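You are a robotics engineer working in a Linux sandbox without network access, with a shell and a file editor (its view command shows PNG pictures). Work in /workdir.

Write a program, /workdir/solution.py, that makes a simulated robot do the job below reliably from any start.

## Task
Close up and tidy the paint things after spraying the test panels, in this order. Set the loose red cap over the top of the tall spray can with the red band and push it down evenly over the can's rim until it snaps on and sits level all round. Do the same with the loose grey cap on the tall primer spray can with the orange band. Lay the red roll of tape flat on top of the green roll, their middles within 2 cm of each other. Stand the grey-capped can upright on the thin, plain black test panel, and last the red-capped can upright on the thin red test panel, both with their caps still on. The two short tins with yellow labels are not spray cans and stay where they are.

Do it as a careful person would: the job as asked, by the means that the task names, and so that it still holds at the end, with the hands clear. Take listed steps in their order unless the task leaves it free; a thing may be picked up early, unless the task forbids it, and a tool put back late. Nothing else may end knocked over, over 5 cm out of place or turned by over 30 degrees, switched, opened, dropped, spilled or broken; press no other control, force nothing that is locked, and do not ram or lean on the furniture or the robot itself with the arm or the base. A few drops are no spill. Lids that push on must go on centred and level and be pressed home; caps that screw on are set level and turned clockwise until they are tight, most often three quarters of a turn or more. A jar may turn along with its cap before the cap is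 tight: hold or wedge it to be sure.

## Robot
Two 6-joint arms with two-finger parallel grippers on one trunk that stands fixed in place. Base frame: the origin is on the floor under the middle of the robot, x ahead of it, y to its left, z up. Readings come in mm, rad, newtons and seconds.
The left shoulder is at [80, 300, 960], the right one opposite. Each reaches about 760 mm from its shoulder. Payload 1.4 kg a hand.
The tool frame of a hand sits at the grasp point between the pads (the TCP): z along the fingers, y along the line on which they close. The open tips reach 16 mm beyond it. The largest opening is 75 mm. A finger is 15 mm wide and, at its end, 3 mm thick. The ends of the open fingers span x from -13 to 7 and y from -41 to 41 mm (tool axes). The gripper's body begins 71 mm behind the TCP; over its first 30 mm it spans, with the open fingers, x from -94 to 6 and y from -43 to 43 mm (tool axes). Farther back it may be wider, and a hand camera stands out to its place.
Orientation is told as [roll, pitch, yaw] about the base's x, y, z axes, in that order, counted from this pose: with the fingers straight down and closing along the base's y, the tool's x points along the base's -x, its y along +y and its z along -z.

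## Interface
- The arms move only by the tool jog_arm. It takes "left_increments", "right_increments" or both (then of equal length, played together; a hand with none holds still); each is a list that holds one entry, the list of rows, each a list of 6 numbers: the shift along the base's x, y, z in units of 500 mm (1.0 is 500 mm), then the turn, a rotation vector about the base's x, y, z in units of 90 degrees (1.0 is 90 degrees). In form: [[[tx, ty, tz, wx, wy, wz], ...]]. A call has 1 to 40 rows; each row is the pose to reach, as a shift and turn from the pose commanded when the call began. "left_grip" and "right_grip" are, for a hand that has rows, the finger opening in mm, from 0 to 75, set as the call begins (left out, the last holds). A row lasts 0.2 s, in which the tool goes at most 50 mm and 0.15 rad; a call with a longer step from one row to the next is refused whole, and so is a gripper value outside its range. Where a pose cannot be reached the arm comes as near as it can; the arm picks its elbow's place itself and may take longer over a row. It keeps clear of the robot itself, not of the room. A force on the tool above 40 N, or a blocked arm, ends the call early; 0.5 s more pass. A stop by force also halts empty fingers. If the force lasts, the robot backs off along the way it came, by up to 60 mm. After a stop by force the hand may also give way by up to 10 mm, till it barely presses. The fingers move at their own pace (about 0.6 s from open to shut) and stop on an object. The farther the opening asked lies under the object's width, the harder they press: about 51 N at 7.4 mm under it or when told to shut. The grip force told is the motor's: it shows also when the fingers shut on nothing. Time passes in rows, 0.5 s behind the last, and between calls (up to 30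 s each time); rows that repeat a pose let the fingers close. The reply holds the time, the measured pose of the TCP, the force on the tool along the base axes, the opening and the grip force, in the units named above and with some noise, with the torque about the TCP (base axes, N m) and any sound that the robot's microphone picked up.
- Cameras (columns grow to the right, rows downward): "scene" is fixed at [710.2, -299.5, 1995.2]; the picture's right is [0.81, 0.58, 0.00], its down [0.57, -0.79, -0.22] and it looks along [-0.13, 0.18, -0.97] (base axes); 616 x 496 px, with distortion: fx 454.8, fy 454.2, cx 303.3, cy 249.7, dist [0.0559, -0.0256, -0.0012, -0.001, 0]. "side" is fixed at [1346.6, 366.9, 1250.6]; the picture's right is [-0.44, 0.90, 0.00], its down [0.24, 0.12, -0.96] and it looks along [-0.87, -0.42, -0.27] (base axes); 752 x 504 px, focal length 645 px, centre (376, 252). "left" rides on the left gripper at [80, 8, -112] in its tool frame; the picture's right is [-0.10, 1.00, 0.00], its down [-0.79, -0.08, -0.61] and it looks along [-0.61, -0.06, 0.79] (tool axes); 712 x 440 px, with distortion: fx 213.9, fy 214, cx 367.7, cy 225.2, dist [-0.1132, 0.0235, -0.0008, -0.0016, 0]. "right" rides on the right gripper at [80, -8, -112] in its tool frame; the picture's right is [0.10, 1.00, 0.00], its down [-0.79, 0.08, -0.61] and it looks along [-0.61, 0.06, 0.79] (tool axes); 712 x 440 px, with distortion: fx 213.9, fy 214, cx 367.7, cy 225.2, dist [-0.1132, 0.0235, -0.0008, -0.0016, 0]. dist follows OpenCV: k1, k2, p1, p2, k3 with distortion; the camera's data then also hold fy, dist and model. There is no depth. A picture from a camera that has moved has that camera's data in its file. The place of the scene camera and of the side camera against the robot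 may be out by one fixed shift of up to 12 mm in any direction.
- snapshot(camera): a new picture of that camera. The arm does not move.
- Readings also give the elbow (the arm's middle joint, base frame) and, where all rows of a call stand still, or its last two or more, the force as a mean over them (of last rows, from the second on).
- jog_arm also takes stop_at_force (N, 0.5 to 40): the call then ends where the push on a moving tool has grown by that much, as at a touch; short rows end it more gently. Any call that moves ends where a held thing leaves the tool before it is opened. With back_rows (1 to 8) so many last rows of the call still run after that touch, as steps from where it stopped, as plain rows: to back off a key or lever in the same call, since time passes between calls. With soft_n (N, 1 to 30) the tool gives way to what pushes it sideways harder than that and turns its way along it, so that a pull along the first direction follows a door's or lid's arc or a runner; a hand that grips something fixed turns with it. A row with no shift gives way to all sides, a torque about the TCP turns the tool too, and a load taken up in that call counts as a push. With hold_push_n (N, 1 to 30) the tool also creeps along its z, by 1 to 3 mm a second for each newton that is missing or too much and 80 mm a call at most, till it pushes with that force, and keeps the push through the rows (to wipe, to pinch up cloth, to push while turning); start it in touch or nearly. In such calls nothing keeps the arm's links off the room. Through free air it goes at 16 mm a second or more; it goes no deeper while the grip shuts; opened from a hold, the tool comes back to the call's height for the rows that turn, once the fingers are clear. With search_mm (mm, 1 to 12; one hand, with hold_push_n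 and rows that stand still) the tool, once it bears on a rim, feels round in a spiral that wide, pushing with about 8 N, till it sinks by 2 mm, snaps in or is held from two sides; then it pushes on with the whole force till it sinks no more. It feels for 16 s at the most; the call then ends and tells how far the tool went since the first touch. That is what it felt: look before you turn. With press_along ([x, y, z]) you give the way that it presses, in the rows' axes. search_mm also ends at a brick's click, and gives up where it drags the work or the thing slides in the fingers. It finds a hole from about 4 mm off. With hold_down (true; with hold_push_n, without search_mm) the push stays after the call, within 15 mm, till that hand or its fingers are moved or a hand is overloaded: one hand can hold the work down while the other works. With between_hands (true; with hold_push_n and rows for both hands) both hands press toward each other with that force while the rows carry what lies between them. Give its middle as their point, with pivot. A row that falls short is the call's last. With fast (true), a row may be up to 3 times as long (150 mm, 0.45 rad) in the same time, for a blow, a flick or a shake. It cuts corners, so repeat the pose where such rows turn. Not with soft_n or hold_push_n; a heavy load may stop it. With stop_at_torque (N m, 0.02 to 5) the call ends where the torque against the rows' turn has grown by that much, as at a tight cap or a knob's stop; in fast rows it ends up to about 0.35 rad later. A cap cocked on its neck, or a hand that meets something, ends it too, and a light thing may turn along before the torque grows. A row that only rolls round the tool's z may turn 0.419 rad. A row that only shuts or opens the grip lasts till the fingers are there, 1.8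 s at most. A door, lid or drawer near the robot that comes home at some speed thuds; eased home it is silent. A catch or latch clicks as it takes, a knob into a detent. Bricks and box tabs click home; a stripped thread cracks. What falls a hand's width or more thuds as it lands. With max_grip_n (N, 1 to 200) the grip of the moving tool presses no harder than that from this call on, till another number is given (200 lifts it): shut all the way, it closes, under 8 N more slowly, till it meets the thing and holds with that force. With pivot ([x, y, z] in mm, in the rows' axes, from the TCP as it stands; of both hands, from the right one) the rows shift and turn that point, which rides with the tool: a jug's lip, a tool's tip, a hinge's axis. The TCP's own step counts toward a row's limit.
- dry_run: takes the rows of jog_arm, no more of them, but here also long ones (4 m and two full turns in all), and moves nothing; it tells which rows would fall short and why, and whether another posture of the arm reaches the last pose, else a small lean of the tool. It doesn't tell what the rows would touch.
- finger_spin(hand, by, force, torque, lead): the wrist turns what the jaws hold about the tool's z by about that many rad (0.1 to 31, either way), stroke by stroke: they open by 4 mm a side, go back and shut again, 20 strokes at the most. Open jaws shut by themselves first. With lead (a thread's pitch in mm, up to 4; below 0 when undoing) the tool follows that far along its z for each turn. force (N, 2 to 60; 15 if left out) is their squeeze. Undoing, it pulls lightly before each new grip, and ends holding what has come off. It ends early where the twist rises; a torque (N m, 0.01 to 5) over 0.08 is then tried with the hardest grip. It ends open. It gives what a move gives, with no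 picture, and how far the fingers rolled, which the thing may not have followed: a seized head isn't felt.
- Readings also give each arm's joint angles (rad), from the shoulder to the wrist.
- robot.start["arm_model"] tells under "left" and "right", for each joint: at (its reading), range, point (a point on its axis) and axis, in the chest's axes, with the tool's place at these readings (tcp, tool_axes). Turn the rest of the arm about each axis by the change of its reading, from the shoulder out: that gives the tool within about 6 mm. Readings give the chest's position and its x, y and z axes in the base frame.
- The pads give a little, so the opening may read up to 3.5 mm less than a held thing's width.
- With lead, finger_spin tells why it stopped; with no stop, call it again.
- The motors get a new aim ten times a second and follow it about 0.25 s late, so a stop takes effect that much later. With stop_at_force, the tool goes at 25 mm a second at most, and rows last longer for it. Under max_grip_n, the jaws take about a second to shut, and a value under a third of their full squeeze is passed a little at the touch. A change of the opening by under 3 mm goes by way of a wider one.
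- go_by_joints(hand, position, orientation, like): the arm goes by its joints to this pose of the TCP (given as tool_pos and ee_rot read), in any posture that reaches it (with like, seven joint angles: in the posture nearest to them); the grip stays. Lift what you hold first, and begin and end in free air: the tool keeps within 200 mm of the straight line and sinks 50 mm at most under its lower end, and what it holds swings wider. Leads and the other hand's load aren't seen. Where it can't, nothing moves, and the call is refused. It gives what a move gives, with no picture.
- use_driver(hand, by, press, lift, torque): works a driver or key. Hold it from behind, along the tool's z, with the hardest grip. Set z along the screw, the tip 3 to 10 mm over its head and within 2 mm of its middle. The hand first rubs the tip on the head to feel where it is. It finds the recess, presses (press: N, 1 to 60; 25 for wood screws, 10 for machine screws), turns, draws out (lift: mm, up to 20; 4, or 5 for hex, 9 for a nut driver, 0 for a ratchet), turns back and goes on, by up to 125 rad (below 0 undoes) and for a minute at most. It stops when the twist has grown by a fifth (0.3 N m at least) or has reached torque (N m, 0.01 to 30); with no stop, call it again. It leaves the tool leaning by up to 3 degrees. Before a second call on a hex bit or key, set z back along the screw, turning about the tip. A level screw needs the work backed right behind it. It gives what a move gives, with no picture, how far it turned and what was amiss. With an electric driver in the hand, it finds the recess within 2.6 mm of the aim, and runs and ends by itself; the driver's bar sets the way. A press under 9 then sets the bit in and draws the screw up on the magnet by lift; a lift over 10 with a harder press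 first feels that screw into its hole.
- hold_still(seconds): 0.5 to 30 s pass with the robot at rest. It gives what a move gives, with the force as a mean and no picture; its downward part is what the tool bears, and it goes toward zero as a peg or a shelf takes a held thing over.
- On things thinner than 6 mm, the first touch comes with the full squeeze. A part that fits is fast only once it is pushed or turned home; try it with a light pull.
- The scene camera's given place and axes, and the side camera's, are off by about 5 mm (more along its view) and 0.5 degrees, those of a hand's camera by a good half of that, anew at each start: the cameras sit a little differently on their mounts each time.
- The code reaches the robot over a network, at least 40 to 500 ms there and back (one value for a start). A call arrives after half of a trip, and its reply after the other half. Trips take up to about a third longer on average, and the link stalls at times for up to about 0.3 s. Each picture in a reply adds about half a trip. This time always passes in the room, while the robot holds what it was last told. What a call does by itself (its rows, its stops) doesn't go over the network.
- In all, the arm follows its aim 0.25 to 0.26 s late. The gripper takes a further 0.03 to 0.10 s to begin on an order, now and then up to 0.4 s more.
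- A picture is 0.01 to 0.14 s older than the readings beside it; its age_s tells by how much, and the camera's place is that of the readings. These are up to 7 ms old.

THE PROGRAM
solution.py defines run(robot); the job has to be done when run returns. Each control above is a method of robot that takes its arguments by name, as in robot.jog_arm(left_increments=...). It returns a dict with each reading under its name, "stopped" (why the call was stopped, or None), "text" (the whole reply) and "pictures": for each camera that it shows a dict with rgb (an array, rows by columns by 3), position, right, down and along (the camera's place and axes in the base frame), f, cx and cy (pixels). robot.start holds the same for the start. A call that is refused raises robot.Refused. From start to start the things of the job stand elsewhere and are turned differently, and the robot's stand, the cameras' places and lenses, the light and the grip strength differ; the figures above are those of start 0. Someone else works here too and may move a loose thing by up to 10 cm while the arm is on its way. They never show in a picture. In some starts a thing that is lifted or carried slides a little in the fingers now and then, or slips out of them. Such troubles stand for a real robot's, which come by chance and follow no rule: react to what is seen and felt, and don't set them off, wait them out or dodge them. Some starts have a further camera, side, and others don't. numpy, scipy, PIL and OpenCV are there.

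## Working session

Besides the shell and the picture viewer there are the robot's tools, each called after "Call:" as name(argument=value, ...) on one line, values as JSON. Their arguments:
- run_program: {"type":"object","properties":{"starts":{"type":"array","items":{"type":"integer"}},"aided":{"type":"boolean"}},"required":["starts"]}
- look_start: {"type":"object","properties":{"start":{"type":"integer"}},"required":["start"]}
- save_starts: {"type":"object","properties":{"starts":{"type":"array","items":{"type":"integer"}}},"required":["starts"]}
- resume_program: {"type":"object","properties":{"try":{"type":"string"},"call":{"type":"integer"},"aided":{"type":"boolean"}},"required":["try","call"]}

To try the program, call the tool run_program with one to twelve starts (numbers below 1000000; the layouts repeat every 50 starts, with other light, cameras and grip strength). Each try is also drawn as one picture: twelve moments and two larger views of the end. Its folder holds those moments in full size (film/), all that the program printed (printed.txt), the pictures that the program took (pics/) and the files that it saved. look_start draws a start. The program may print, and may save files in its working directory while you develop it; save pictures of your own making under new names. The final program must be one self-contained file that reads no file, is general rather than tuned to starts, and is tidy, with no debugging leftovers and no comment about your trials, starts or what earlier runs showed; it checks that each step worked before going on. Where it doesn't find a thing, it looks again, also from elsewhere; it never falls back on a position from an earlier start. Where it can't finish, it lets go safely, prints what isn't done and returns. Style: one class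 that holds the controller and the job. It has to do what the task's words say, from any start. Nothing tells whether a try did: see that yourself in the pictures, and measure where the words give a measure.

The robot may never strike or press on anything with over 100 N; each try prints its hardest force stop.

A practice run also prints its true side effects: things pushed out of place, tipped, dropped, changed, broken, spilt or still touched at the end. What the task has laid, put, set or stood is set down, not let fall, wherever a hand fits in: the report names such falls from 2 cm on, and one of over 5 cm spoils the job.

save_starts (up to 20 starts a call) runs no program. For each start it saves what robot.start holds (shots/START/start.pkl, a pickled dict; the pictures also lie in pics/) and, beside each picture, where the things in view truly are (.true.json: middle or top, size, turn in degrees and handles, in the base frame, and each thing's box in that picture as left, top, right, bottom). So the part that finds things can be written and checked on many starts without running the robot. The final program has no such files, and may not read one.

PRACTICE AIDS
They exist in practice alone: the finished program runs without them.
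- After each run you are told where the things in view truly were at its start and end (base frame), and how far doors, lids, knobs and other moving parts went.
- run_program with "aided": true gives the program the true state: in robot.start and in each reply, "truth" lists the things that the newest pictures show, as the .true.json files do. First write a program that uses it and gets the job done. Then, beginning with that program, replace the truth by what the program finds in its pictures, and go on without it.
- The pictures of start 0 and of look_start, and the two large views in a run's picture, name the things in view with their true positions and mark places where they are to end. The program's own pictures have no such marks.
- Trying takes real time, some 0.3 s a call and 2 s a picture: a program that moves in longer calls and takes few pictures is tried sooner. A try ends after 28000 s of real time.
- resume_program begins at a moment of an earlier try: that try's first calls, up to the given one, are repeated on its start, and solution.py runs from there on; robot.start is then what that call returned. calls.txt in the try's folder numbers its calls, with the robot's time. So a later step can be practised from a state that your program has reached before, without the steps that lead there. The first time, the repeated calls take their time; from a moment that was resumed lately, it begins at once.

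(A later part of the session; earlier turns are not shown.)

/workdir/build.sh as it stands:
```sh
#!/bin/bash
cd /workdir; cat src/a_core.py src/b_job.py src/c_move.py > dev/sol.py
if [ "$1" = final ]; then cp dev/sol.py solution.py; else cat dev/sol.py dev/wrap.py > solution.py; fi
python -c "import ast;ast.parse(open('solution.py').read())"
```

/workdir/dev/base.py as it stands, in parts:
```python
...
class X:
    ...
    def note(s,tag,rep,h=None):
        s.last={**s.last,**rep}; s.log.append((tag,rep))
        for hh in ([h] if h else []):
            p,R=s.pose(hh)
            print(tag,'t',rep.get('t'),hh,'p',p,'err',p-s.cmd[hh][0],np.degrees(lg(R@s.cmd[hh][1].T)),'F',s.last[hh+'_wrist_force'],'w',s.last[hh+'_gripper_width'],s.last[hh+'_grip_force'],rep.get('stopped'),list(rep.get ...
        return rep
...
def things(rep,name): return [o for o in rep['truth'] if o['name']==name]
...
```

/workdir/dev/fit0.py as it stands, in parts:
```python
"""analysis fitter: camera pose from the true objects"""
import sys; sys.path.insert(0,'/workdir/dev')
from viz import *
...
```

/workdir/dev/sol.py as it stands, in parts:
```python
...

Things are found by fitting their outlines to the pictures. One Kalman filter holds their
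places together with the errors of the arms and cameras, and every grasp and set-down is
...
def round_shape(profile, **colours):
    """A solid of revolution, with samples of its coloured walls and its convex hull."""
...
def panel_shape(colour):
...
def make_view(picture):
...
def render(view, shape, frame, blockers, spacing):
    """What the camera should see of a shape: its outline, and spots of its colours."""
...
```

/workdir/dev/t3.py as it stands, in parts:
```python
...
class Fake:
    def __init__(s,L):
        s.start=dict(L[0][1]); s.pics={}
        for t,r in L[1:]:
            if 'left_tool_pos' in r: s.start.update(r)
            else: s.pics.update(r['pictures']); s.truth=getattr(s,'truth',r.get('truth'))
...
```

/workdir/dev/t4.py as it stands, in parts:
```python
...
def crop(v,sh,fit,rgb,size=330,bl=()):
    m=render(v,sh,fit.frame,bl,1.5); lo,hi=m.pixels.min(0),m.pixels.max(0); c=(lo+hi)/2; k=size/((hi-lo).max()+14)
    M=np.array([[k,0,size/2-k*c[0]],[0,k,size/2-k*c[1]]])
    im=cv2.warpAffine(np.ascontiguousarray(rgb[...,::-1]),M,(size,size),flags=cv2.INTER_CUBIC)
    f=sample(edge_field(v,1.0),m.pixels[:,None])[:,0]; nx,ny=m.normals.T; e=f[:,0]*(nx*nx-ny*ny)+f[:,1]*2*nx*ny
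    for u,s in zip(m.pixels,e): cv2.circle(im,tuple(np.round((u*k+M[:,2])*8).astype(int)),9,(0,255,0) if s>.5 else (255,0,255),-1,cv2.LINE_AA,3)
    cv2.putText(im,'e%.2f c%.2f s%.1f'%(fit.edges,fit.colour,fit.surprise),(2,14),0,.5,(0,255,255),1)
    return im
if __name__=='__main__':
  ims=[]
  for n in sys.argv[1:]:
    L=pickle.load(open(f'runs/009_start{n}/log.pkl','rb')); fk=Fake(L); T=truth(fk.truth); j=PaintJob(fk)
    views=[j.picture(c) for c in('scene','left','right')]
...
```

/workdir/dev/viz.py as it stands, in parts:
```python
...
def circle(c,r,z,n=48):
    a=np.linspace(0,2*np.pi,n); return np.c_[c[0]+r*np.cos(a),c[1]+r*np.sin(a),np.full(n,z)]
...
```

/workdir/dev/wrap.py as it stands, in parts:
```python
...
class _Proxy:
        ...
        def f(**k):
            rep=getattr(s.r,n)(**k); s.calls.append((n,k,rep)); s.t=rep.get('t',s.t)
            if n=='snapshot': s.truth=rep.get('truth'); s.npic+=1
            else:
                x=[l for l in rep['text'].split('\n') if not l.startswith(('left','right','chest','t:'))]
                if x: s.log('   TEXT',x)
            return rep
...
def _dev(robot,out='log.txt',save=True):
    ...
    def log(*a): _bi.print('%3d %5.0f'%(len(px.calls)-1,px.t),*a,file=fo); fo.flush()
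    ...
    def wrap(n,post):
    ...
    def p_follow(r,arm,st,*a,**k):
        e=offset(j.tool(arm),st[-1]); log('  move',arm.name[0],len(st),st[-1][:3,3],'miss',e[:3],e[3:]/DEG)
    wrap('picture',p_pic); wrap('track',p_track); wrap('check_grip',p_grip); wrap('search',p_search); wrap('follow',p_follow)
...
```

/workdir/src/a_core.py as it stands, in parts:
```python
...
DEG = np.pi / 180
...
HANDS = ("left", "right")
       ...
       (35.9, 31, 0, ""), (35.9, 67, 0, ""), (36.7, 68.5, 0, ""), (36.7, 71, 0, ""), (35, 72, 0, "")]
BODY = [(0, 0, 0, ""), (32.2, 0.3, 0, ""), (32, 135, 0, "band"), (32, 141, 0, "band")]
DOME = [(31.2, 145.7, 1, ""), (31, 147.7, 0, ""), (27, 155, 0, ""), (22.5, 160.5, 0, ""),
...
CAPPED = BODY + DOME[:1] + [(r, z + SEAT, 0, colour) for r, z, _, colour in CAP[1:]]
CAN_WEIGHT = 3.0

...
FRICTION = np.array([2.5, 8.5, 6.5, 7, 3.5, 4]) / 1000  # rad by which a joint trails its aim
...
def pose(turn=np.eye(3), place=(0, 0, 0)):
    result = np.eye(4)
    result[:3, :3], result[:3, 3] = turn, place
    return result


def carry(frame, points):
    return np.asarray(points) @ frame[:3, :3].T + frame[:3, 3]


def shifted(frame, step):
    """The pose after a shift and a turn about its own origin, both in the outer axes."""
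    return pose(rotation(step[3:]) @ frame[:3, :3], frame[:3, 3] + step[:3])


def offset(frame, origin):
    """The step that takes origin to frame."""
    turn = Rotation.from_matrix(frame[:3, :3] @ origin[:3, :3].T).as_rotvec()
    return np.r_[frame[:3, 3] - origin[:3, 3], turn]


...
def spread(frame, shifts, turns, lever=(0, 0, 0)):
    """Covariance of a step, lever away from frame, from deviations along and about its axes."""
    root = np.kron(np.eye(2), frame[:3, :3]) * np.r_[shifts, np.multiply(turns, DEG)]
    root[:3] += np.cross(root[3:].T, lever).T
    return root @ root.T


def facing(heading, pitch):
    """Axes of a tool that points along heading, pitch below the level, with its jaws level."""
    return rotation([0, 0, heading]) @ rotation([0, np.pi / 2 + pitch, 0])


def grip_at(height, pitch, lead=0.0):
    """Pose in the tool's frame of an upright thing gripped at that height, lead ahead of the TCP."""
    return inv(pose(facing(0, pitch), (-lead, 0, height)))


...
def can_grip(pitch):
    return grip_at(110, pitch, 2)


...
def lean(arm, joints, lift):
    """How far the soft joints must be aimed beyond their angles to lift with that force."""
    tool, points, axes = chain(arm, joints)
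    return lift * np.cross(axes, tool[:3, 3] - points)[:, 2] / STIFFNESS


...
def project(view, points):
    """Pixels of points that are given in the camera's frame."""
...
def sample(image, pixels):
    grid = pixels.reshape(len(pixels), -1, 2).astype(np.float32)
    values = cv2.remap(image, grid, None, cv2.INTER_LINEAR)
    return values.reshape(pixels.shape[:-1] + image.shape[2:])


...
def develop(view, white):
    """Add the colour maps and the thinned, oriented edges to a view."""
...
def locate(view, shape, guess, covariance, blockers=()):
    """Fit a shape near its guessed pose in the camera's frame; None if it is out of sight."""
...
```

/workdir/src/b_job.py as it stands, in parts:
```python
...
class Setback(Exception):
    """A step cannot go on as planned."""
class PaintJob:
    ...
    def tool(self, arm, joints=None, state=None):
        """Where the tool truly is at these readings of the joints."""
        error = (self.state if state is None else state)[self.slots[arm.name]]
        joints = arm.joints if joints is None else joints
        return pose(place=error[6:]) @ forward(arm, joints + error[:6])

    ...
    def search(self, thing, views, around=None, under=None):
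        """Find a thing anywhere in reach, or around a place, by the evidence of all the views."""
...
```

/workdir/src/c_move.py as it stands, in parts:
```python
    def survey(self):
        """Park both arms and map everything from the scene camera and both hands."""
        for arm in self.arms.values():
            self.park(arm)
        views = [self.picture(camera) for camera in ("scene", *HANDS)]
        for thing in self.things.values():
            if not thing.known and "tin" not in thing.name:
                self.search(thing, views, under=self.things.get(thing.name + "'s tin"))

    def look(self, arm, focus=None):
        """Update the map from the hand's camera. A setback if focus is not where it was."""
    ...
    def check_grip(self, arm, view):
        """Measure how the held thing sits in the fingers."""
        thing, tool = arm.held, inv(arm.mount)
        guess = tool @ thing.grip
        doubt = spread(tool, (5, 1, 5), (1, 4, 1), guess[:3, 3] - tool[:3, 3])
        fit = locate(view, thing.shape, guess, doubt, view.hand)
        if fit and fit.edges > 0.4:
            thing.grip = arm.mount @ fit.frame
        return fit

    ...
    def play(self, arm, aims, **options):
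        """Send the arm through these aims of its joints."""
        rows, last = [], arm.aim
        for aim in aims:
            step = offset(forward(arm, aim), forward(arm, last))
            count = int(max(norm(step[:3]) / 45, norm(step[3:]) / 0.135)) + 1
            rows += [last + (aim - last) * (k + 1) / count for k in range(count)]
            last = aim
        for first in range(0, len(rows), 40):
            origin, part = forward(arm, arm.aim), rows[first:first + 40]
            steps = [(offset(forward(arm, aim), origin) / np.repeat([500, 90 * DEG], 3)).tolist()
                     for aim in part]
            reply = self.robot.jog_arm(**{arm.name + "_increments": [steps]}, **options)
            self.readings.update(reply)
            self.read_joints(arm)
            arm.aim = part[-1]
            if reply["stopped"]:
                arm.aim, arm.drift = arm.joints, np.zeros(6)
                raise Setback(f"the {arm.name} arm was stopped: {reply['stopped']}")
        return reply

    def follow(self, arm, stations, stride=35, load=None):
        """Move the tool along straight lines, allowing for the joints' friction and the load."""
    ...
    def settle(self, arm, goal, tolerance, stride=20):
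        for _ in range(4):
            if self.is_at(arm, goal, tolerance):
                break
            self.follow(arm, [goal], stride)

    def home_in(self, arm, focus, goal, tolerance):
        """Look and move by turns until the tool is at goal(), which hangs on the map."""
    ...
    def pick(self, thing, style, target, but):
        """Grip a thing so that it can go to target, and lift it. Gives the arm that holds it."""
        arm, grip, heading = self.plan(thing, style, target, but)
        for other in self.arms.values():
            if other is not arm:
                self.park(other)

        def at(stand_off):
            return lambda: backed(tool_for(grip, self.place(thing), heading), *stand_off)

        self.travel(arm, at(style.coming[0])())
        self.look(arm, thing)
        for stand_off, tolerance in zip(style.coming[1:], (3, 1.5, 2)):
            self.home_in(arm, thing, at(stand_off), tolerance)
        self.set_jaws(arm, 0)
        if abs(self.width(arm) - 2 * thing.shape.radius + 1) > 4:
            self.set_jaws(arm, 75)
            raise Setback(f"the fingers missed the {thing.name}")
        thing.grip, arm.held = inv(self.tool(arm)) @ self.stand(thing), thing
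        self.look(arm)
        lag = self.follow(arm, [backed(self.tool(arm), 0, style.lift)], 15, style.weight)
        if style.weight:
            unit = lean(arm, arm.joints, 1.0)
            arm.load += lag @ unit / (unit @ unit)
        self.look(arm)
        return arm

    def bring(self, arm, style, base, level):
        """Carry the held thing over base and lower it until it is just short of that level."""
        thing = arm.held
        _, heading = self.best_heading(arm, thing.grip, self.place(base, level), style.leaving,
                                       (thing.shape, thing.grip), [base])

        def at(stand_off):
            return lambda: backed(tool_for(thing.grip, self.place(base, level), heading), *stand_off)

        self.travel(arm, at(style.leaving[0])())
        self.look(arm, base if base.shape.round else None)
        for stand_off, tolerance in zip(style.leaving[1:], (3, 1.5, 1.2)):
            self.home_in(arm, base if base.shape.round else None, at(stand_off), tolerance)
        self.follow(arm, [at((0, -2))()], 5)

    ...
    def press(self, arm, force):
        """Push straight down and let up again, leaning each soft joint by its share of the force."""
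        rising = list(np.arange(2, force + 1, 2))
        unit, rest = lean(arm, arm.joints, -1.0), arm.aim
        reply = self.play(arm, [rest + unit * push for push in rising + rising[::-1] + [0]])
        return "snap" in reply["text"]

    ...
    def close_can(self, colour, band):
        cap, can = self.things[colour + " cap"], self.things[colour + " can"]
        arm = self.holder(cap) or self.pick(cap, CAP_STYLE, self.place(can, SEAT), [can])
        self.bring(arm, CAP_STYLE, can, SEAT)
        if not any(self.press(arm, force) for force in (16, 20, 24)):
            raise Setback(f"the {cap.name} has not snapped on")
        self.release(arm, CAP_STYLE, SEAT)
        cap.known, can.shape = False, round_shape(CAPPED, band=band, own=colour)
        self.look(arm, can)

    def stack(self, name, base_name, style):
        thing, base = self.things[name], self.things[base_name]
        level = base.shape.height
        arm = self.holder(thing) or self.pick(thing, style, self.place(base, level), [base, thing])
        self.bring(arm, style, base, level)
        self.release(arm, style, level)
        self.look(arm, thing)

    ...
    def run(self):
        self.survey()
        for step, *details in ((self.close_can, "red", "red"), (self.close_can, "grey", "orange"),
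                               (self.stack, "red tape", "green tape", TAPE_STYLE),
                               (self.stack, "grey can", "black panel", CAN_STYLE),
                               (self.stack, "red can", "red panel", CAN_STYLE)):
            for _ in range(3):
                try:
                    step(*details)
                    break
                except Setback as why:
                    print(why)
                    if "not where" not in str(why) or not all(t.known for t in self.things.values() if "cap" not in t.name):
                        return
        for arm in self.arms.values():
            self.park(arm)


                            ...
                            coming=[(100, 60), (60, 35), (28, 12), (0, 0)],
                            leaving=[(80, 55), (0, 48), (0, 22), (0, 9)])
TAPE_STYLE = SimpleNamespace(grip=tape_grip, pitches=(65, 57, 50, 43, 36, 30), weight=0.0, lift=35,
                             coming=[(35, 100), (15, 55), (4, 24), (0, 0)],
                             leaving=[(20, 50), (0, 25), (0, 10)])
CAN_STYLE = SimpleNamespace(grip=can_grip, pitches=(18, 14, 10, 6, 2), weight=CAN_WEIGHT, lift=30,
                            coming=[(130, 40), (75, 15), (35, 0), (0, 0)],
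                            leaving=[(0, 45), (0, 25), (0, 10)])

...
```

```bash
cd /workdir && cat dev/t4.py dev/mont.py && cat > dev/ov.py <<'EOF'
"""overlay: python dev/ov.py RUNDIR out call call ... [--crop x0,y0,x1,y1] [--z 2]"""
import sys,pickle,cv2,numpy as np
sys.path.insert(0,'/workdir/dev')
import sol as S
from mont import grid
def shape_of(name,h):
    k=name.split()[-1]
    if k=='cap': return S.round_shape(S.CAP,own='red')
    if k=='tin': return S.round_shape(S.TIN)
    if k=='tape': return S.round_shape(S.TAPE,own='red')
    if k=='panel': return S.panel_shape('red')
    return S.round_shape(S.BODY+S.DOME,band='red') if h<185 else S.round_shape(S.CAPPED,band='red',own='red')
def load(d):
    calls,frames=pickle.load(open(d+'/log.pkl','rb'))
    return calls,{f['call']:f for f in frames}
def pic(calls,n):
    p=dict(list(calls[n][2]['pictures'].values())[0]); p['rgb']=cv2.imdecode(p['rgb'],1); return p
def draw(calls,frames,n,z=2,crop=None,flip=True,marks=True,gain=1.0):
    p=pic(calls,n); v=S.make_view(p); im=cv2.resize(p['rgb'][...,::-1],None,fx=z,fy=z,interpolation=cv2.INTER_CUBIC)
    im=(255*(im/255.)**(1/gain)).astype(np.uint8)
    for name,h,fr,good in frames.get(n,{'fits':[]})['fits'] if marks else []:
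        m=S.render(v,shape_of(name,h),fr,[],4)
        if m is not None:
            for x,y in m.pixels: cv2.circle(im,(int((x+.5)*z),int((y+.5)*z)),1,(0,255,0) if good else (255,0,255),-1)
    if crop: im=im[int(crop[1]*z):int(crop[3]*z),int(crop[0]*z):int(crop[2]*z)]
    if flip and list(calls[n][2]['pictures'])[0]!='scene': im=im[::-1,::-1]
    im=np.ascontiguousarray(im); cv2.putText(im,str(n),(5,20),0,0.7,(0,255,255),2)
    return im
if __name__=='__main__':
    import argparse
    a=argparse.ArgumentParser(); a.add_argument('d'); a.add_argument('out'); a.add_argument('n',type=int,nargs='+'); a.add_argument('--crop'); a.add_argument('--z',type=float,default=1); a.add_argument('--c',type=int,default=2); a.add_argument('--raw',action='store_true'); a.add_argument('--g',type=float,default=1)
    a=a.parse_args(); calls,frames=load(a.d); crop=[int(x) for x in a.crop.split(',')] if a.crop else None
    ims=[draw(calls,frames,n,a.z,crop,marks=not a.raw,gain=a.g) for n in a.n]
    H=max(i.shape[0] for i in ims);W=max(i.shape[1] for i in ims)
    ims=[cv2.copyMakeBorder(i,0,H-i.shape[0],0,W-i.shape[1],0) for i in ims]
    while len(ims)%a.c: ims.append(0*ims[0])
    cv2.imwrite('/workdir/view/'+a.out+'.png',np.vstack([np.hstack(ims[i:i+a.c]) for i in range(0,len(ims),a.c)]))
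EOF
python dev/ov.py runs/011_start2 a 165 167 170 172 181 185 --crop 200,0,540,340 --z 1.5 --c 3 --g 1.3
```

```text
from t3 import *
def crop(v,sh,fit,rgb,size=330,bl=()):
    m=render(v,sh,fit.frame,bl,1.5); lo,hi=m.pixels.min(0),m.pixels.max(0); c=(lo+hi)/2; k=size/((hi-lo).max()+14)
    M=np.array([[k,0,size/2-k*c[0]],[0,k,size/2-k*c[1]]])
    im=cv2.warpAffine(np.ascontiguousarray(rgb[...,::-1]),M,(size,size),flags=cv2.INTER_CUBIC)
    f=sample(edge_field(v,1.0),m.pixels[:,None])[:,0]; nx,ny=m.normals.T; e=f[:,0]*(nx*nx-ny*ny)+f[:,1]*2*nx*ny
    for u,s in zip(m.pixels,e): cv2.circle(im,tuple(np.round((u*k+M[:,2])*8).astype(int)),9,(0,255,0) if s>.5 else (255,0,255),-1,cv2.LINE_AA,3)
    cv2.putText(im,'e%.2f c%.2f s%.1f'%(fit.edges,fit.colour,fit.surprise),(2,14),0,.5,(0,255,255),1)
    return im
if __name__=='__main__':
  ims=[]
  for n in sys.argv[1:]:
    L=pickle.load(open(f'runs/009_start{n}/log.pkl','rb')); fk=Fake(L); T=truth(fk.truth); j=PaintJob(fk)
    views=[j.picture(c) for c in('scene','left','right')]
    for t in j.things.values():
        o=T[t.name.replace(" cap's","")]; j.put_on_map(t,o['centre'],.5,o['yaw']*DEG)
    for v,c,names in zip(views,('scene','left','right'),(['red cap','red can','grey cap','red panel','red tape',"grey cap's tin"],['red cap',"red cap's tin",'red panel','red can','grey can','green tape'],['grey cap',"grey cap's tin",'black panel','grey can','red can','green tape'])):
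        for t in j.things.values(): j.track(v,t)
        for k in names:
            t=j.things[k]; fit=j.track(v,t); ims.append(crop(v,t.shape,fit,fk.pics[c]['rgb'],bl=j.blockers(v,t)) if fit else np.zeros((9,9,3),np.uint8))
  cv2.imwrite('view/a.png',grid(ims,6))
import sys,pickle,cv2,numpy as np,glob
def grid(ims,nc):
    h=max(i.shape[0] for i in ims);w=max(i.shape[1] for i in ims)
    ims=[cv2.copyMakeBorder(i,0,h-i.shape[0],0,w-i.shape[1],0) for i in ims]
    while len(ims)%nc: ims.append(np.zeros_like(ims[0]))
    return np.vstack([np.hstack(ims[i:i+nc]) for i in range(0,len(ims),nc)])
```

View /workdir/view/a.png

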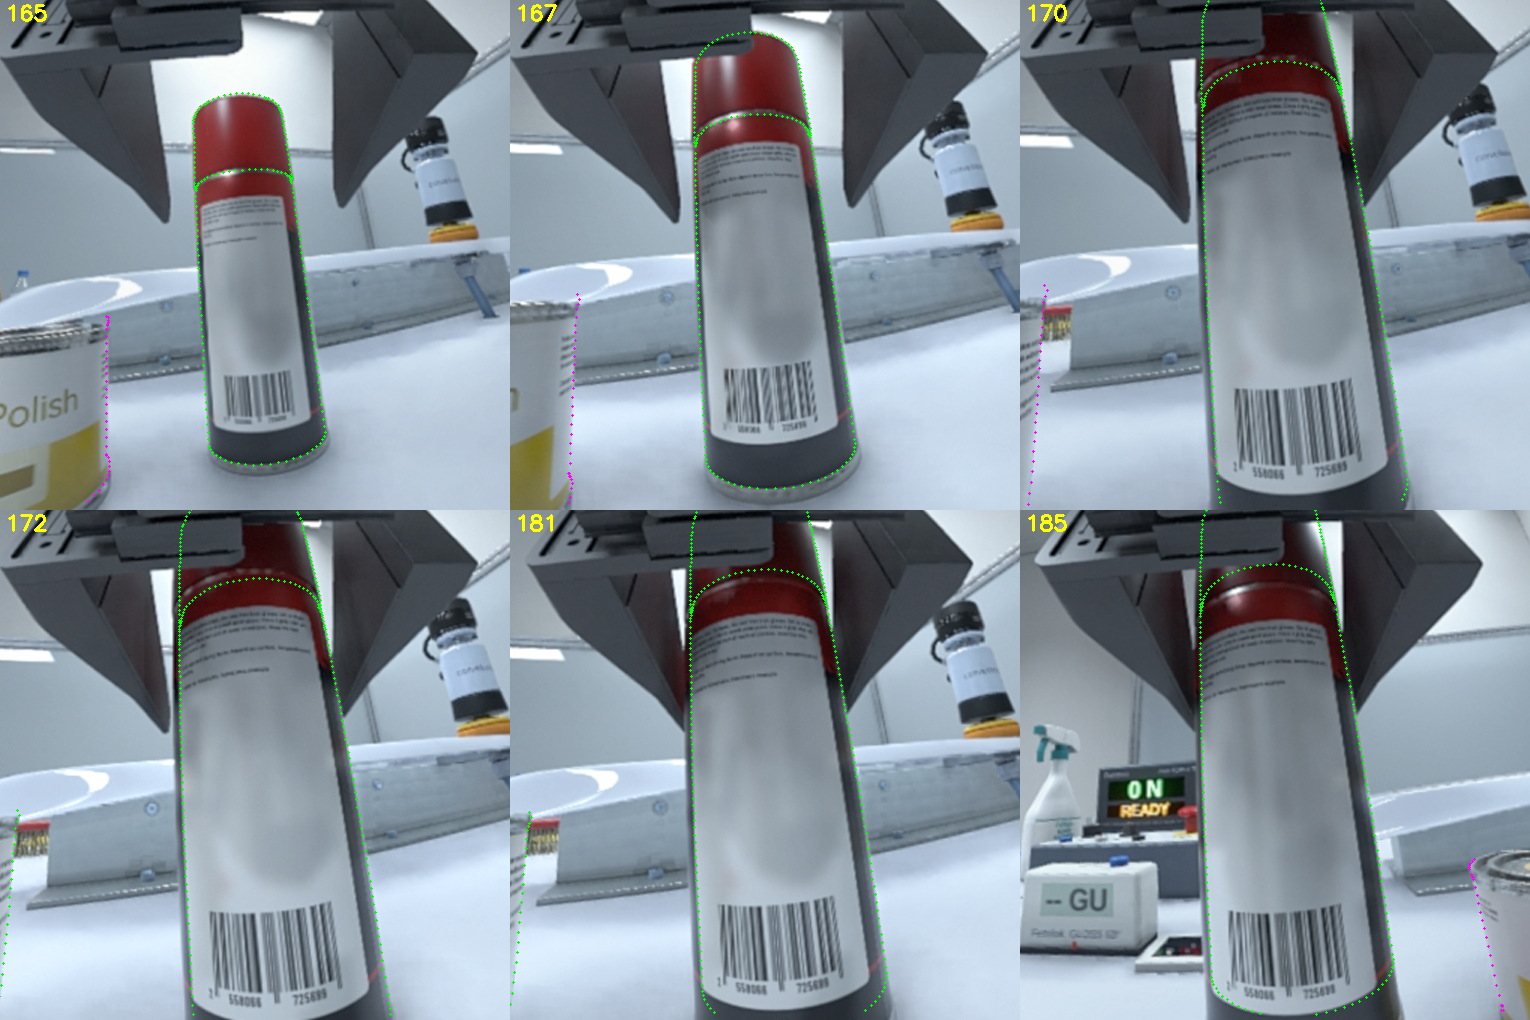

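```bash
cd /workdir && cat dev/t3.py dev/t1.py && cat > dev/blk.py <<'EOF'
import sys,pickle,numpy as np
sys.path.insert(0,'dev'); from sol import *
np.set_printoptions(precision=1,suppress=True,linewidth=200)
calls,fr=pickle.load(open(sys.argv[1]+'/log.pkl','rb'))
st=calls[0][2]
def P(r,h): return pose(Rotation.from_euler('xyz',r[h+'_ee_rot']).as_matrix()@facing(0,np.pi/2),r[h+'_tool_pos'])
cmd={h:P(st,h) for h in HANDS}
for i,(n,k,r) in enumerate(calls):
    if n!='jog_arm': continue
    for h in HANDS:
        if h+'_increments' in k:
            rows=np.array(k[h+'_increments'][0])*np.repeat([500,90*DEG],3)
            cmd[h]=shifted(cmd[h],rows[-1]); e=offset(cmd[h],P(r,h))
            if i in map(int,sys.argv[2:]): print(i,h,'rows',len(rows),'first',rows[0,:3],rows[0,3:]/DEG,'last',rows[-1,:3],'cmd-meas',e[:3],e[3:]/DEG,'F',r[h+'_wrist_force'],r['stopped'],r['t'])
            if r['stopped']: cmd[h]=P(r,h)
EOF
python dev/blk.py runs/011_start2 41 42 147 149 154 155 156 157 182 188 191 201 211 213 214; python dev/ov.py runs/011_start0 a 5 6 7 --z 1.1 --c 2
```

```text
import sys,glob,pickle,time; sys.path[:0]=['dev','src']
exec(open('src/a_core.py').read()+open('src/b_job.py').read())
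from t1 import truth
from mont import grid
np.set_printoptions(precision=2,suppress=True,linewidth=220)
class Fake:
    def __init__(s,L):
        s.start=dict(L[0][1]); s.pics={}
        for t,r in L[1:]:
            if 'left_tool_pos' in r: s.start.update(r)
            else: s.pics.update(r['pictures']); s.truth=getattr(s,'truth',r.get('truth'))
    def snapshot(s,camera): return {'pictures':{camera:s.pics[camera]}}
def job(f):
    L=pickle.load(open(f,'rb')); fk=Fake(L); T=truth(fk.truth); j=PaintJob(fk); t0=time.time()
    views=[j.picture(c) for c in('scene','left','right')]; log=[]
    tr=j.track
    def track(v,t):
        fit=tr(v,t); log.append((t.name,views.index(v) if 0 else [i for i,w in enumerate(views) if w is v][0],j.place(t)[:2],fit)); return fit
    j.track=track; out=f[9:16]+'\n'
    out=f[9:16]
    if '68' in f: T['red tape'],T['green tape']=T['green tape'],T['red tape']
    for t in j.things.values():
        if 'tin' in t.name: continue
        ok=j.search(t,views,under=j.things.get(t.name+"'s tin"))
        c=np.array(T[t.name]['centre'][:2])
        out+=' %s %.2f%s|'%(t.name[0]+t.name.split()[1][:3],j.most,'' if ok and norm(j.place(t)[:2]-c)<30 else ' BAD')
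    E=np.array([j.place(t)[:2]-T[t.name.replace(" cap's","")]['centre'][:2] for t in j.things.values()])
    out+=' t%.0f mean %s max %.1f  L %s R %s'%(time.time()-t0,E.mean(0),norm(E-E.mean(0),axis=1).max(),j.state[:6]/DEG,j.state[9:15]/DEG)
    return out
if __name__=='__main__':
    from multiprocessing import Pool
    cv2.setNumThreads(0)
    for o in Pool(2).imap(job,sorted(glob.glob('runs/009*/log.pkl'))): print(o)
import sys,glob,pickle,time; sys.path[:0]=['dev','src']
from a_core import *
np.set_printoptions(precision=2,suppress=True,linewidth=200)
def truth(T):
    o={}
    for n,ks in (('lid',('red cap','grey cap')),('spray can',('red can','grey can')),('small wax polish tin',('red tin','grey tin')),('paint test panel',('red panel','black panel')),('insulating tape',('green tape','red tape'))):
        for k,t in zip(ks,sorted([t for t in T if t['name']==n],key=lambda t:-t['centre'][1])): o[k]=t
    for c in('red','grey'):
        if c+' cap' in o: o[c+' tin']=min([t for t in T if 'tin' in t['name'].split()],key=lambda t:norm(np.subtract(t['centre'],o[c+' cap']['centre'])),default=None)
        if o.get(c+' tin') is None or abs(o[c+' tin']['centre'][1]-o[c+' cap']['centre'][1])>50: o[c+' tin']=dict(o[c+' cap'],name='small wax polish tin')
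    return o
st=lambda c:round_shape(TIN+[(r,z+72,m,k) for r,z,m,k in CAP[1:]],own=c)
SH={'red cap':st('red'),'grey cap':st('grey'),'red can':round_shape(BODY+DOME,band='red'),'grey can':round_shape(BODY+DOME,band='orange'),'red tape':round_shape(TAPE,own='red'),'green tape':round_shape(TAPE,own='green'),'red panel':panel_shape('red'),'black panel':panel_shape('black')}
if __name__=='__main__':
  for f in sorted(glob.glob('runs/009*/log.pkl')+glob.glob('runs/008*/log.pkl')):
    L=pickle.load(open(f,'rb')); r=[r for t,r in L[1:] if 'scene' in r['pictures']][0]; T=truth(r['truth'])
    v=make_view(r['pictures']['scene']); develop(v,table_white(v)); t0=time.time()
    places=[p for p in product(np.arange(380,800,100),np.arange(-600,601,100)) if np.hypot(p[0]-60,abs(p[1])-300)<800]
    s=f[9:16]
    for k,sh in SH.items():
        o=np.array(sweep(v,sh,v.given,TABLE,places,100,[])); d=norm(o[:,1:3]-T[k]['centre'][:2],axis=1)
        oth=np.min([norm(o[:,1:3]-t['centre'][:2],axis=1) for t in T.values()],0)
        s+=' | %.2f %.2f %.2f'%(o[d<20,0].max(initial=0),o[d>30,0].max(),o[oth>35,0].max())
    print(s,round(time.time()-t0,1))
41 left rows 3 first [ 1.2 -0.3 -6.5] [ 0.1  0.2 -0. ] last [  2.1  -0.6 -19.3] cmd-meas [ 0.1 -1.7 -6.7] [ 0.2  0.6 -0.1] F [1.3, 0.7, 2.7] None 75.5
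42 left rows 17 first [ -7.1   2.1 -20.8] [1.1 3.6 0. ] last [0. 0. 0.] cmd-meas [-0.6 -2.7 -5.1] [-0.   0.7 -0.7] F [-5.2, 1.6, -0.5] None 79.6
147 right rows 4 first [ 4.2  2.1 23.4] [ 1.4 -2.6 -0.1] last [ 6.1  2.9 68.6] cmd-meas [ 8.2  2.2 61. ] [ 4.1 -7.6 -0.3] F [0.1, 1.1, -6.6] None 195.6
149 right rows 18 first [-1.9 -1.  21.8] [ 0. -0.  0.] last [  24.4 -290.    18.2] cmd-meas [10.2  0.6 43.5] [-0.5 -7.4  0.3] F [2.1, 0.0, -1.4] None 201.1
155 right rows 4 first [ 0.1  0.5 -2.5] [-0.   0.   0.2] last [  0.4   1.5 -12.4] cmd-meas [ 9.7 -1.2 31.7] [-0.6 -6.5  0.2] F [1.2, -0.1, -0.1] None 206.5
156 right rows 1 first [ -9.9   0.4 -38.1] [0.3 6.6 0. ] last [ -9.9   0.4 -38.1] cmd-meas [ 0.1 -0.6 -4.4] [-0.3  0.2  0.2] F [0.8, -0.2, 4.3] None 207.3
157 right rows 4 first [0. 0. 0.] [0. 0. 0.] last [0. 0. 0.] cmd-meas [ 0.2 -0.6 -4.5] [-0.3  0.2  0.2] F [-1.6, -0.6, 1.5] None 208.9
182 left rows 4 first [ 5.6 -1.6 25. ] [-0.8 -3.  -0. ] last [ 8.8 -2.6 72.2] cmd-meas [13.1 -1.3 57.3] [-2.4 -8.4  0. ] F [-0.1, -0.2, -7.5] None 236.0
188 left rows 2 first [-1.  -0.9 -9.7] [ 0.7  0.4 -0.1] last [ -2.1  -1.3 -19.4] cmd-meas [12.6 -0.  29.8] [ 1.2 -6.2 -0.4] F [-0.8, 1.1, -5.4] None 244.6
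191 left rows 1 first [ -5.4  -0.9 -11.3] [-0.4  1.5  0.1] last [ -5.4  -0.9 -11.3] cmd-meas [ 5.8 -3.2  9.2] [-0.3 -2.6 -0.5] F [0.4, 0.5, 2.1] None 247.0
201 left rows 1 first [-2.9 -0.5 -5.3] [-0.3  1.2  0.2] last [-2.9 -0.5 -5.3] cmd-meas [-18.2 -13.7 -36.8] [-3.6  7.6 -1.1] F [2.6, 2.1, 2.8] None 255.1
211 left rows 1 first [-1.4 -1.  -3.5] [-0.1  0.6  0.1] last [-1.4 -1.  -3.5] cmd-meas [-29.7 -11.6 -65.6] [-4.4 12.2 -0.7] F [-3.1, -0.7, 6.6] None 263.1
213 left rows 5 first [ 1.8  0.4 -0.1] [ 0.1 -0.7  0.1] last [ -0.8   0.8 -14.7] cmd-meas [-34.6 -11.4 -79.2] [-4.4 14.3 -0.3] F [-5.2, -1.1, 10.4] None 265.4
214 left rows 1 first [-25.1  -3.4 -33.7] [-1.   7.6  0. ] last [-25.1  -3.4 -33.7] cmd-meas [ -61.3  -15.8 -115.7] [-6.1 22.8 -0.1] F [-0.1, -0.3, 0.6] stopped in row 1 (left hand): the arm was blocked; the commanded pose is now the measured one 266.7
```

View /workdir/view/a.png

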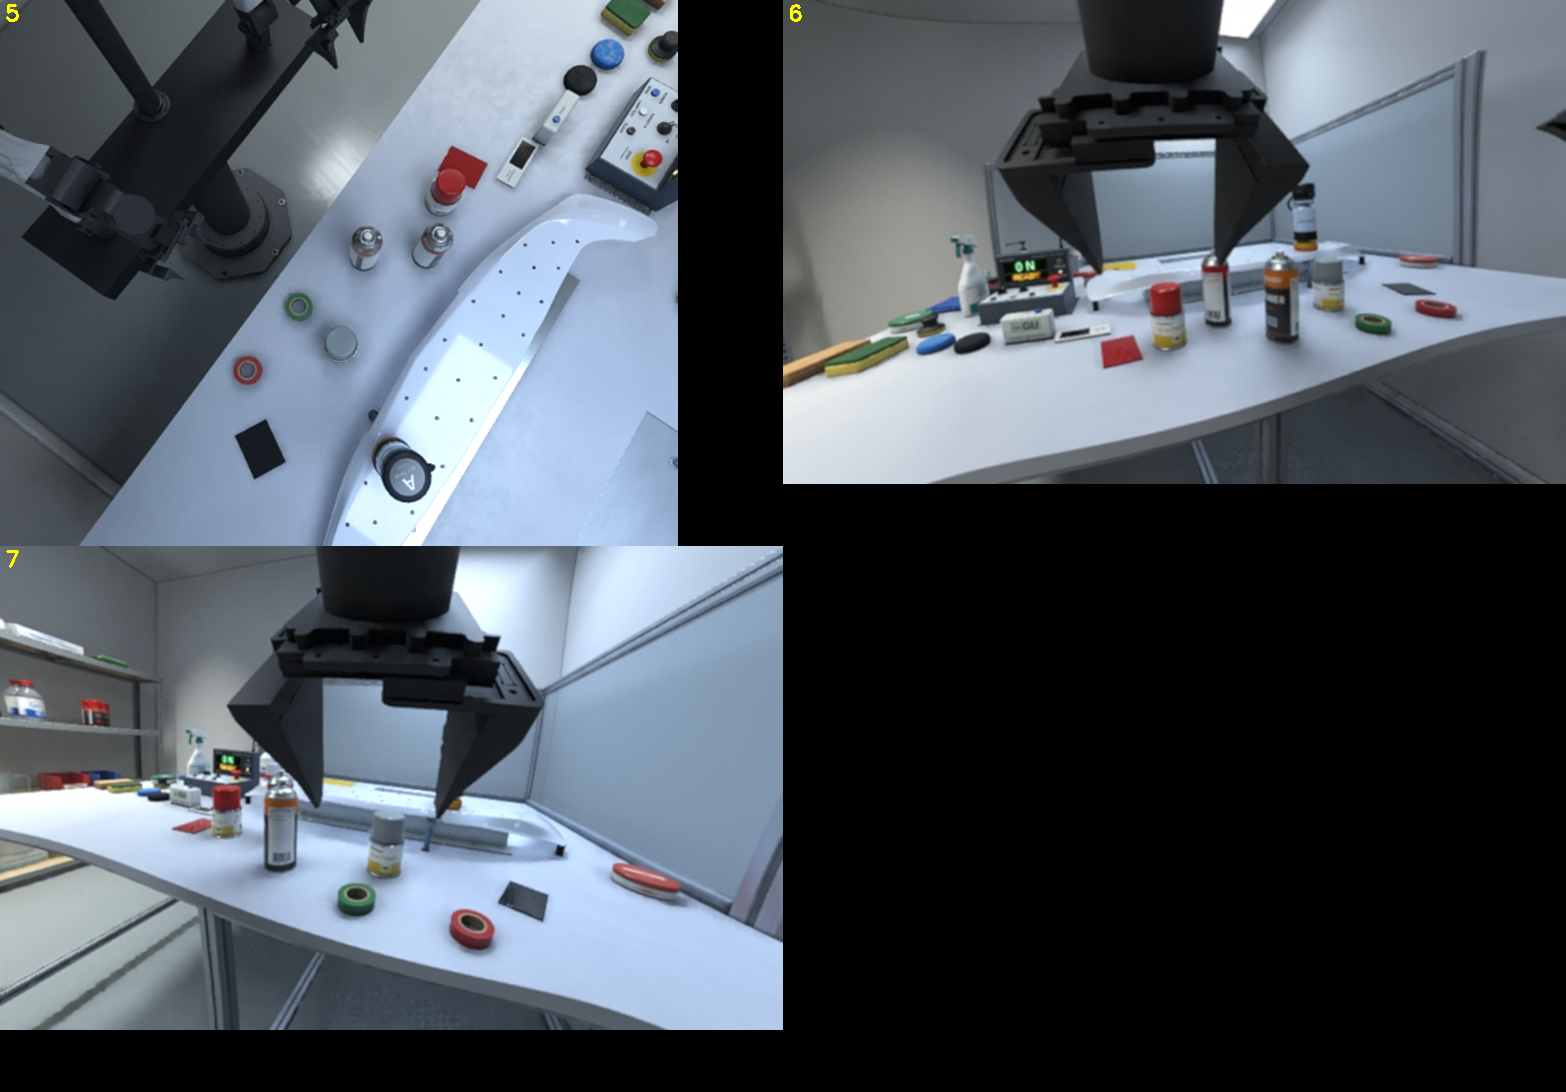

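```bash
cd /workdir && cat > dev/prof.py <<'EOF'
import sys; sys.path.insert(0,'dev')
from ov import *; from sol import *
calls,frames=load('runs/011_start2')
rows=[]
for n in (45,98,127,129,159,163,165):
    p=pic(calls,n); v=make_view(p); develop(v,np.float32([.8,.8,.85]))
    name,h,fr,good=frames[n]['fits'][0]
    prof=[(32.0,4,0,'')]+[(32,135,0,'')]+CAPPED[3:]
    prof=[(0,-50,0,''),(32,-50,0,'')]+CAPPED[2:]
    sh=round_shape(prof,band='red',own='red'); sh.paint=[]
    o=sh.outline; sh.outline=lambda e,g:(lambda E:E[E[:,2]>8])(o(e,g))
    f=locate(v,sh,fr,spread(fr,[3]*3,[.3]*3)); fr=f.frame
    eye=inv(fr)[:3,3]; b=np.arctan2(eye[1],eye[0]); z=np.arange(-12,205,.2); a=b+np.linspace(-1.0,1.0,120)
    P=np.stack([32*np.cos(a)[None]+0*z[:,None],32*np.sin(a)[None]+0*z[:,None],z[:,None]+0*a],-1)
    im=sample(p['rgb'][...,::-1].copy(),project(v,carry(fr,P)))[::-1].copy()
    for t in (0,5,10,140,145,150,198): y=int((205-t)/.2); cv2.line(im,(0,y),(12,y),(0,255,0),1); cv2.putText(im,str(t),(14,y+4),0,.35,(0,255,255),1)
    rows.append(im)
    g=im[:,40:80].astype(float).mean((1,2))[::-1]; d=np.gradient(cv2.GaussianBlur(g[:,None],(0,0),2)[:,0])
    pk=[(round(z[i],1),round(d[i],1)) for i in range(1,len(z)-1) if abs(d[i])>=abs(d[i-1]) and abs(d[i])>abs(d[i+1]) and abs(d[i])>.8 and (z[i]<12 or z[i]>130)]
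    print(n,name,[(float(a),float(b)) for a,b in pk])
cv2.imwrite('view/a.png',np.hstack(rows))
EOF
python dev/prof.py
```

```text
45 red can [(144.2, 5.0), (146.4, -4.4), (197.0, 12.9)]
98 grey can [(134.4, -1.8), (147.4, 1.0), (197.8, 6.2), (200.2, -2.0)]
127 grey can [(-7.8, -1.1), (-5.2, -1.3), (-1.8, -3.8), (3.0, -2.9), (134.4, -2.2), (196.8, 4.0), (200.6, -1.3), (204.2, 1.3)]
129 grey can [(-8.4, -0.9), (-3.2, -1.4), (-0.6, -4.5), (4.2, -3.8), (134.6, -2.3), (196.4, 6.2)]
159 grey can [(-8.8, -2.3), (-2.8, 2.3), (0.8, -1.4), (2.8, 4.2), (6.2, -4.2), (134.4, -2.6), (195.2, 5.8), (201.6, 4.1)]
163 red can [(-5.4, -0.9), (-1.0, -5.1), (4.0, -5.1), (131.4, -7.9), (145.2, 4.6), (148.0, -5.1), (196.8, 6.6), (199.0, -1.6), (200.4, -1.2), (204.0, 4.2)]
165 red can [(-6.4, -1.0), (-4.0, -5.6), (-2.4, 1.2), (1.0, -7.4), (143.6, 5.6), (146.4, -7.0), (195.4, 12.6)]
```

View /workdir/view/a.png

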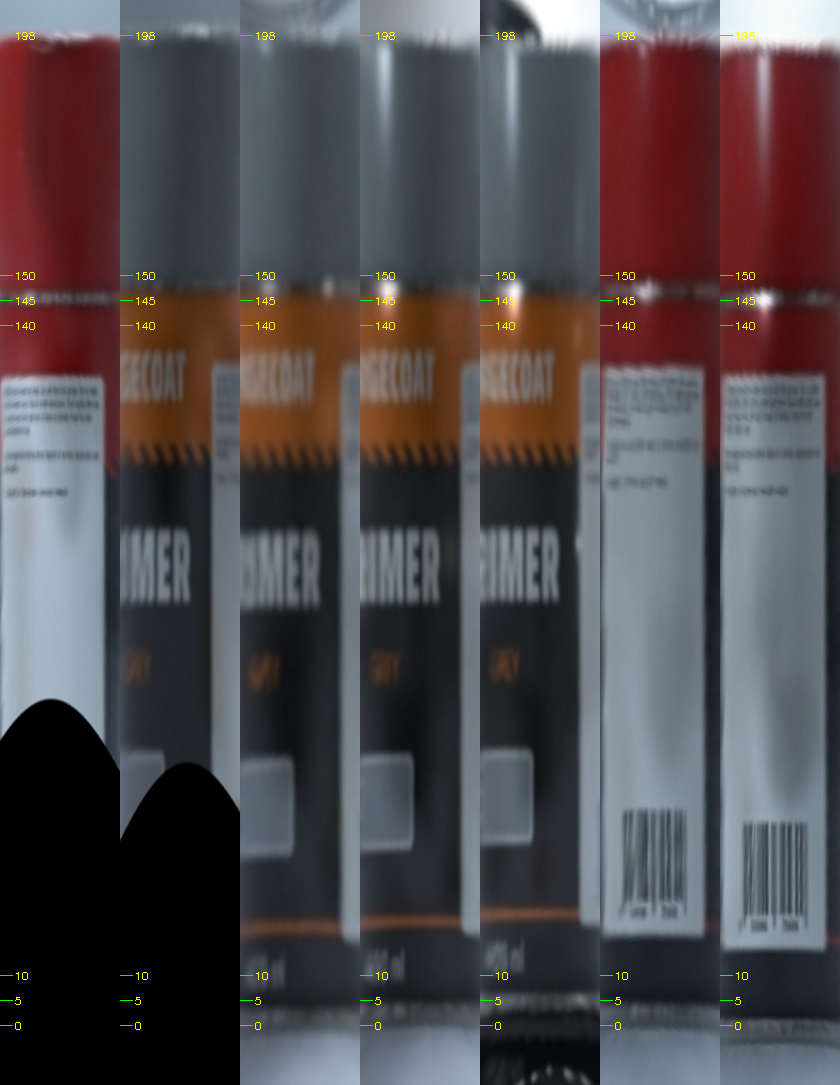

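```bash
cd /workdir && python - <<'EOF'
import re
a=open('src/a_core.py').read()
a=a.replace('BODY = [(0, 0, 0, ""), (32.2, 0.3, 0, ""), (32, 135','BODY = [(0, 0, 0, ""), (32.2, 0.3, 0, ""), (32, 4.7, 1, ""), (32, 135')
a=a.replace('grip_at(110, pitch, 2)','grip_at(94, pitch, 3)').replace('CAN_WEIGHT = 3.0','CAN_WEIGHT = 3.3')
open('src/a_core.py','w').write(a)
c=open('src/c_move.py').read()
c=c.replace('''        for thing in self.things.values():
            if not thing.known and "tin" not in thing.name:
                self.search(thing, views, under=self.things.get(thing.name + "'s tin"))
''','''        for thing in 2 * list(self.things.values()):
            if not thing.known and "tin" not in thing.name:
                self.search(thing, views, under=self.things.get(thing.name + "'s tin"))
        if not all(thing.known for thing in self.things.values()):
            raise Setback("not all found")
''')
c=c.replace('''        doubt = spread(tool, (5, 1, 5), (1, 4, 1), guess[:3, 3] - tool[:3, 3])
        fit = locate(view, thing.shape, guess, doubt, view.hand)
''','''        near, fit = (locate(view, thing.shape, guess, spread(
            tool, (slide, 0.7, slide), (0.5, slide, 0.5), guess[:3, 3] - tool[:3, 3]), view.hand)
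            for slide in (1.0, 5.0))
        if near and fit and fit.edges < near.edges + 0.05:
            fit = near
''')
c=c.replace('''        for stand_off, tolerance in zip(style.coming[1:], (3, 1.5, 2)):
            self.home_in(arm, thing, at(stand_off), tolerance)
''','''        for stand_off, tolerance in zip(style.coming[1:], (4, 2)):
            self.home_in(arm, thing, at(stand_off), tolerance)
        self.settle(arm, at((0, 0))(), 2, 12)
''')
c=c.replace('''        for stand_off, tolerance in zip(style.leaving[1:], (3, 1.5, 1.2)):''','''        for stand_off, tolerance in zip(style.leaving[1:], (3, 1.5)):''')
c=c.replace("self.follow(arm, [at((0, -2))()], 5)","self.follow(arm, [at((0, -4))()], 5)")
c=c.replace('''        if not any(self.press(arm, force) for force in (16, 20, 24)):
            raise Setback(f"the {cap.name} has not snapped on")
''','''        if not any(self.press(arm, force) for force in (16, 20, 24)):
            raise Setback(f"the {cap.name} has not snapped on")
        self.look(arm)
        self.press(arm, 22)
        self.look(arm)
''')
c=c.replace("leaving=[(80, 55), (0, 48), (0, 22), (0, 9)]","leaving=[(80, 55), (0, 48), (0, 20)]").replace("leaving=[(20, 50), (0, 25), (0, 10)]","leaving=[(20, 55), (0, 35), (0, 16)]").replace("leaving=[(0, 45), (0, 25), (0, 10)]","leaving=[(70, 50), (0, 40), (0, 22)]")
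c=c.replace('''        self.survey()
        for step''','''        try:
            self.survey()
        except Setback as why:
            return print(why)
        for step''')
open('src/c_move.py','w').write(c)
w=open('dev/wrap.py').read()
w=w.replace("'miss',e[:3],e[3:]/DEG)","'miss',e[:3],e[3:]/DEG,'trim',(arm.aim-arm.joints-FRICTION*arm.drift-lean(arm,arm.joints,arm.load))*1000)")
open('dev/wrap.py','w').write(w)
EOF
./build.sh
```

```text
(no output)
```

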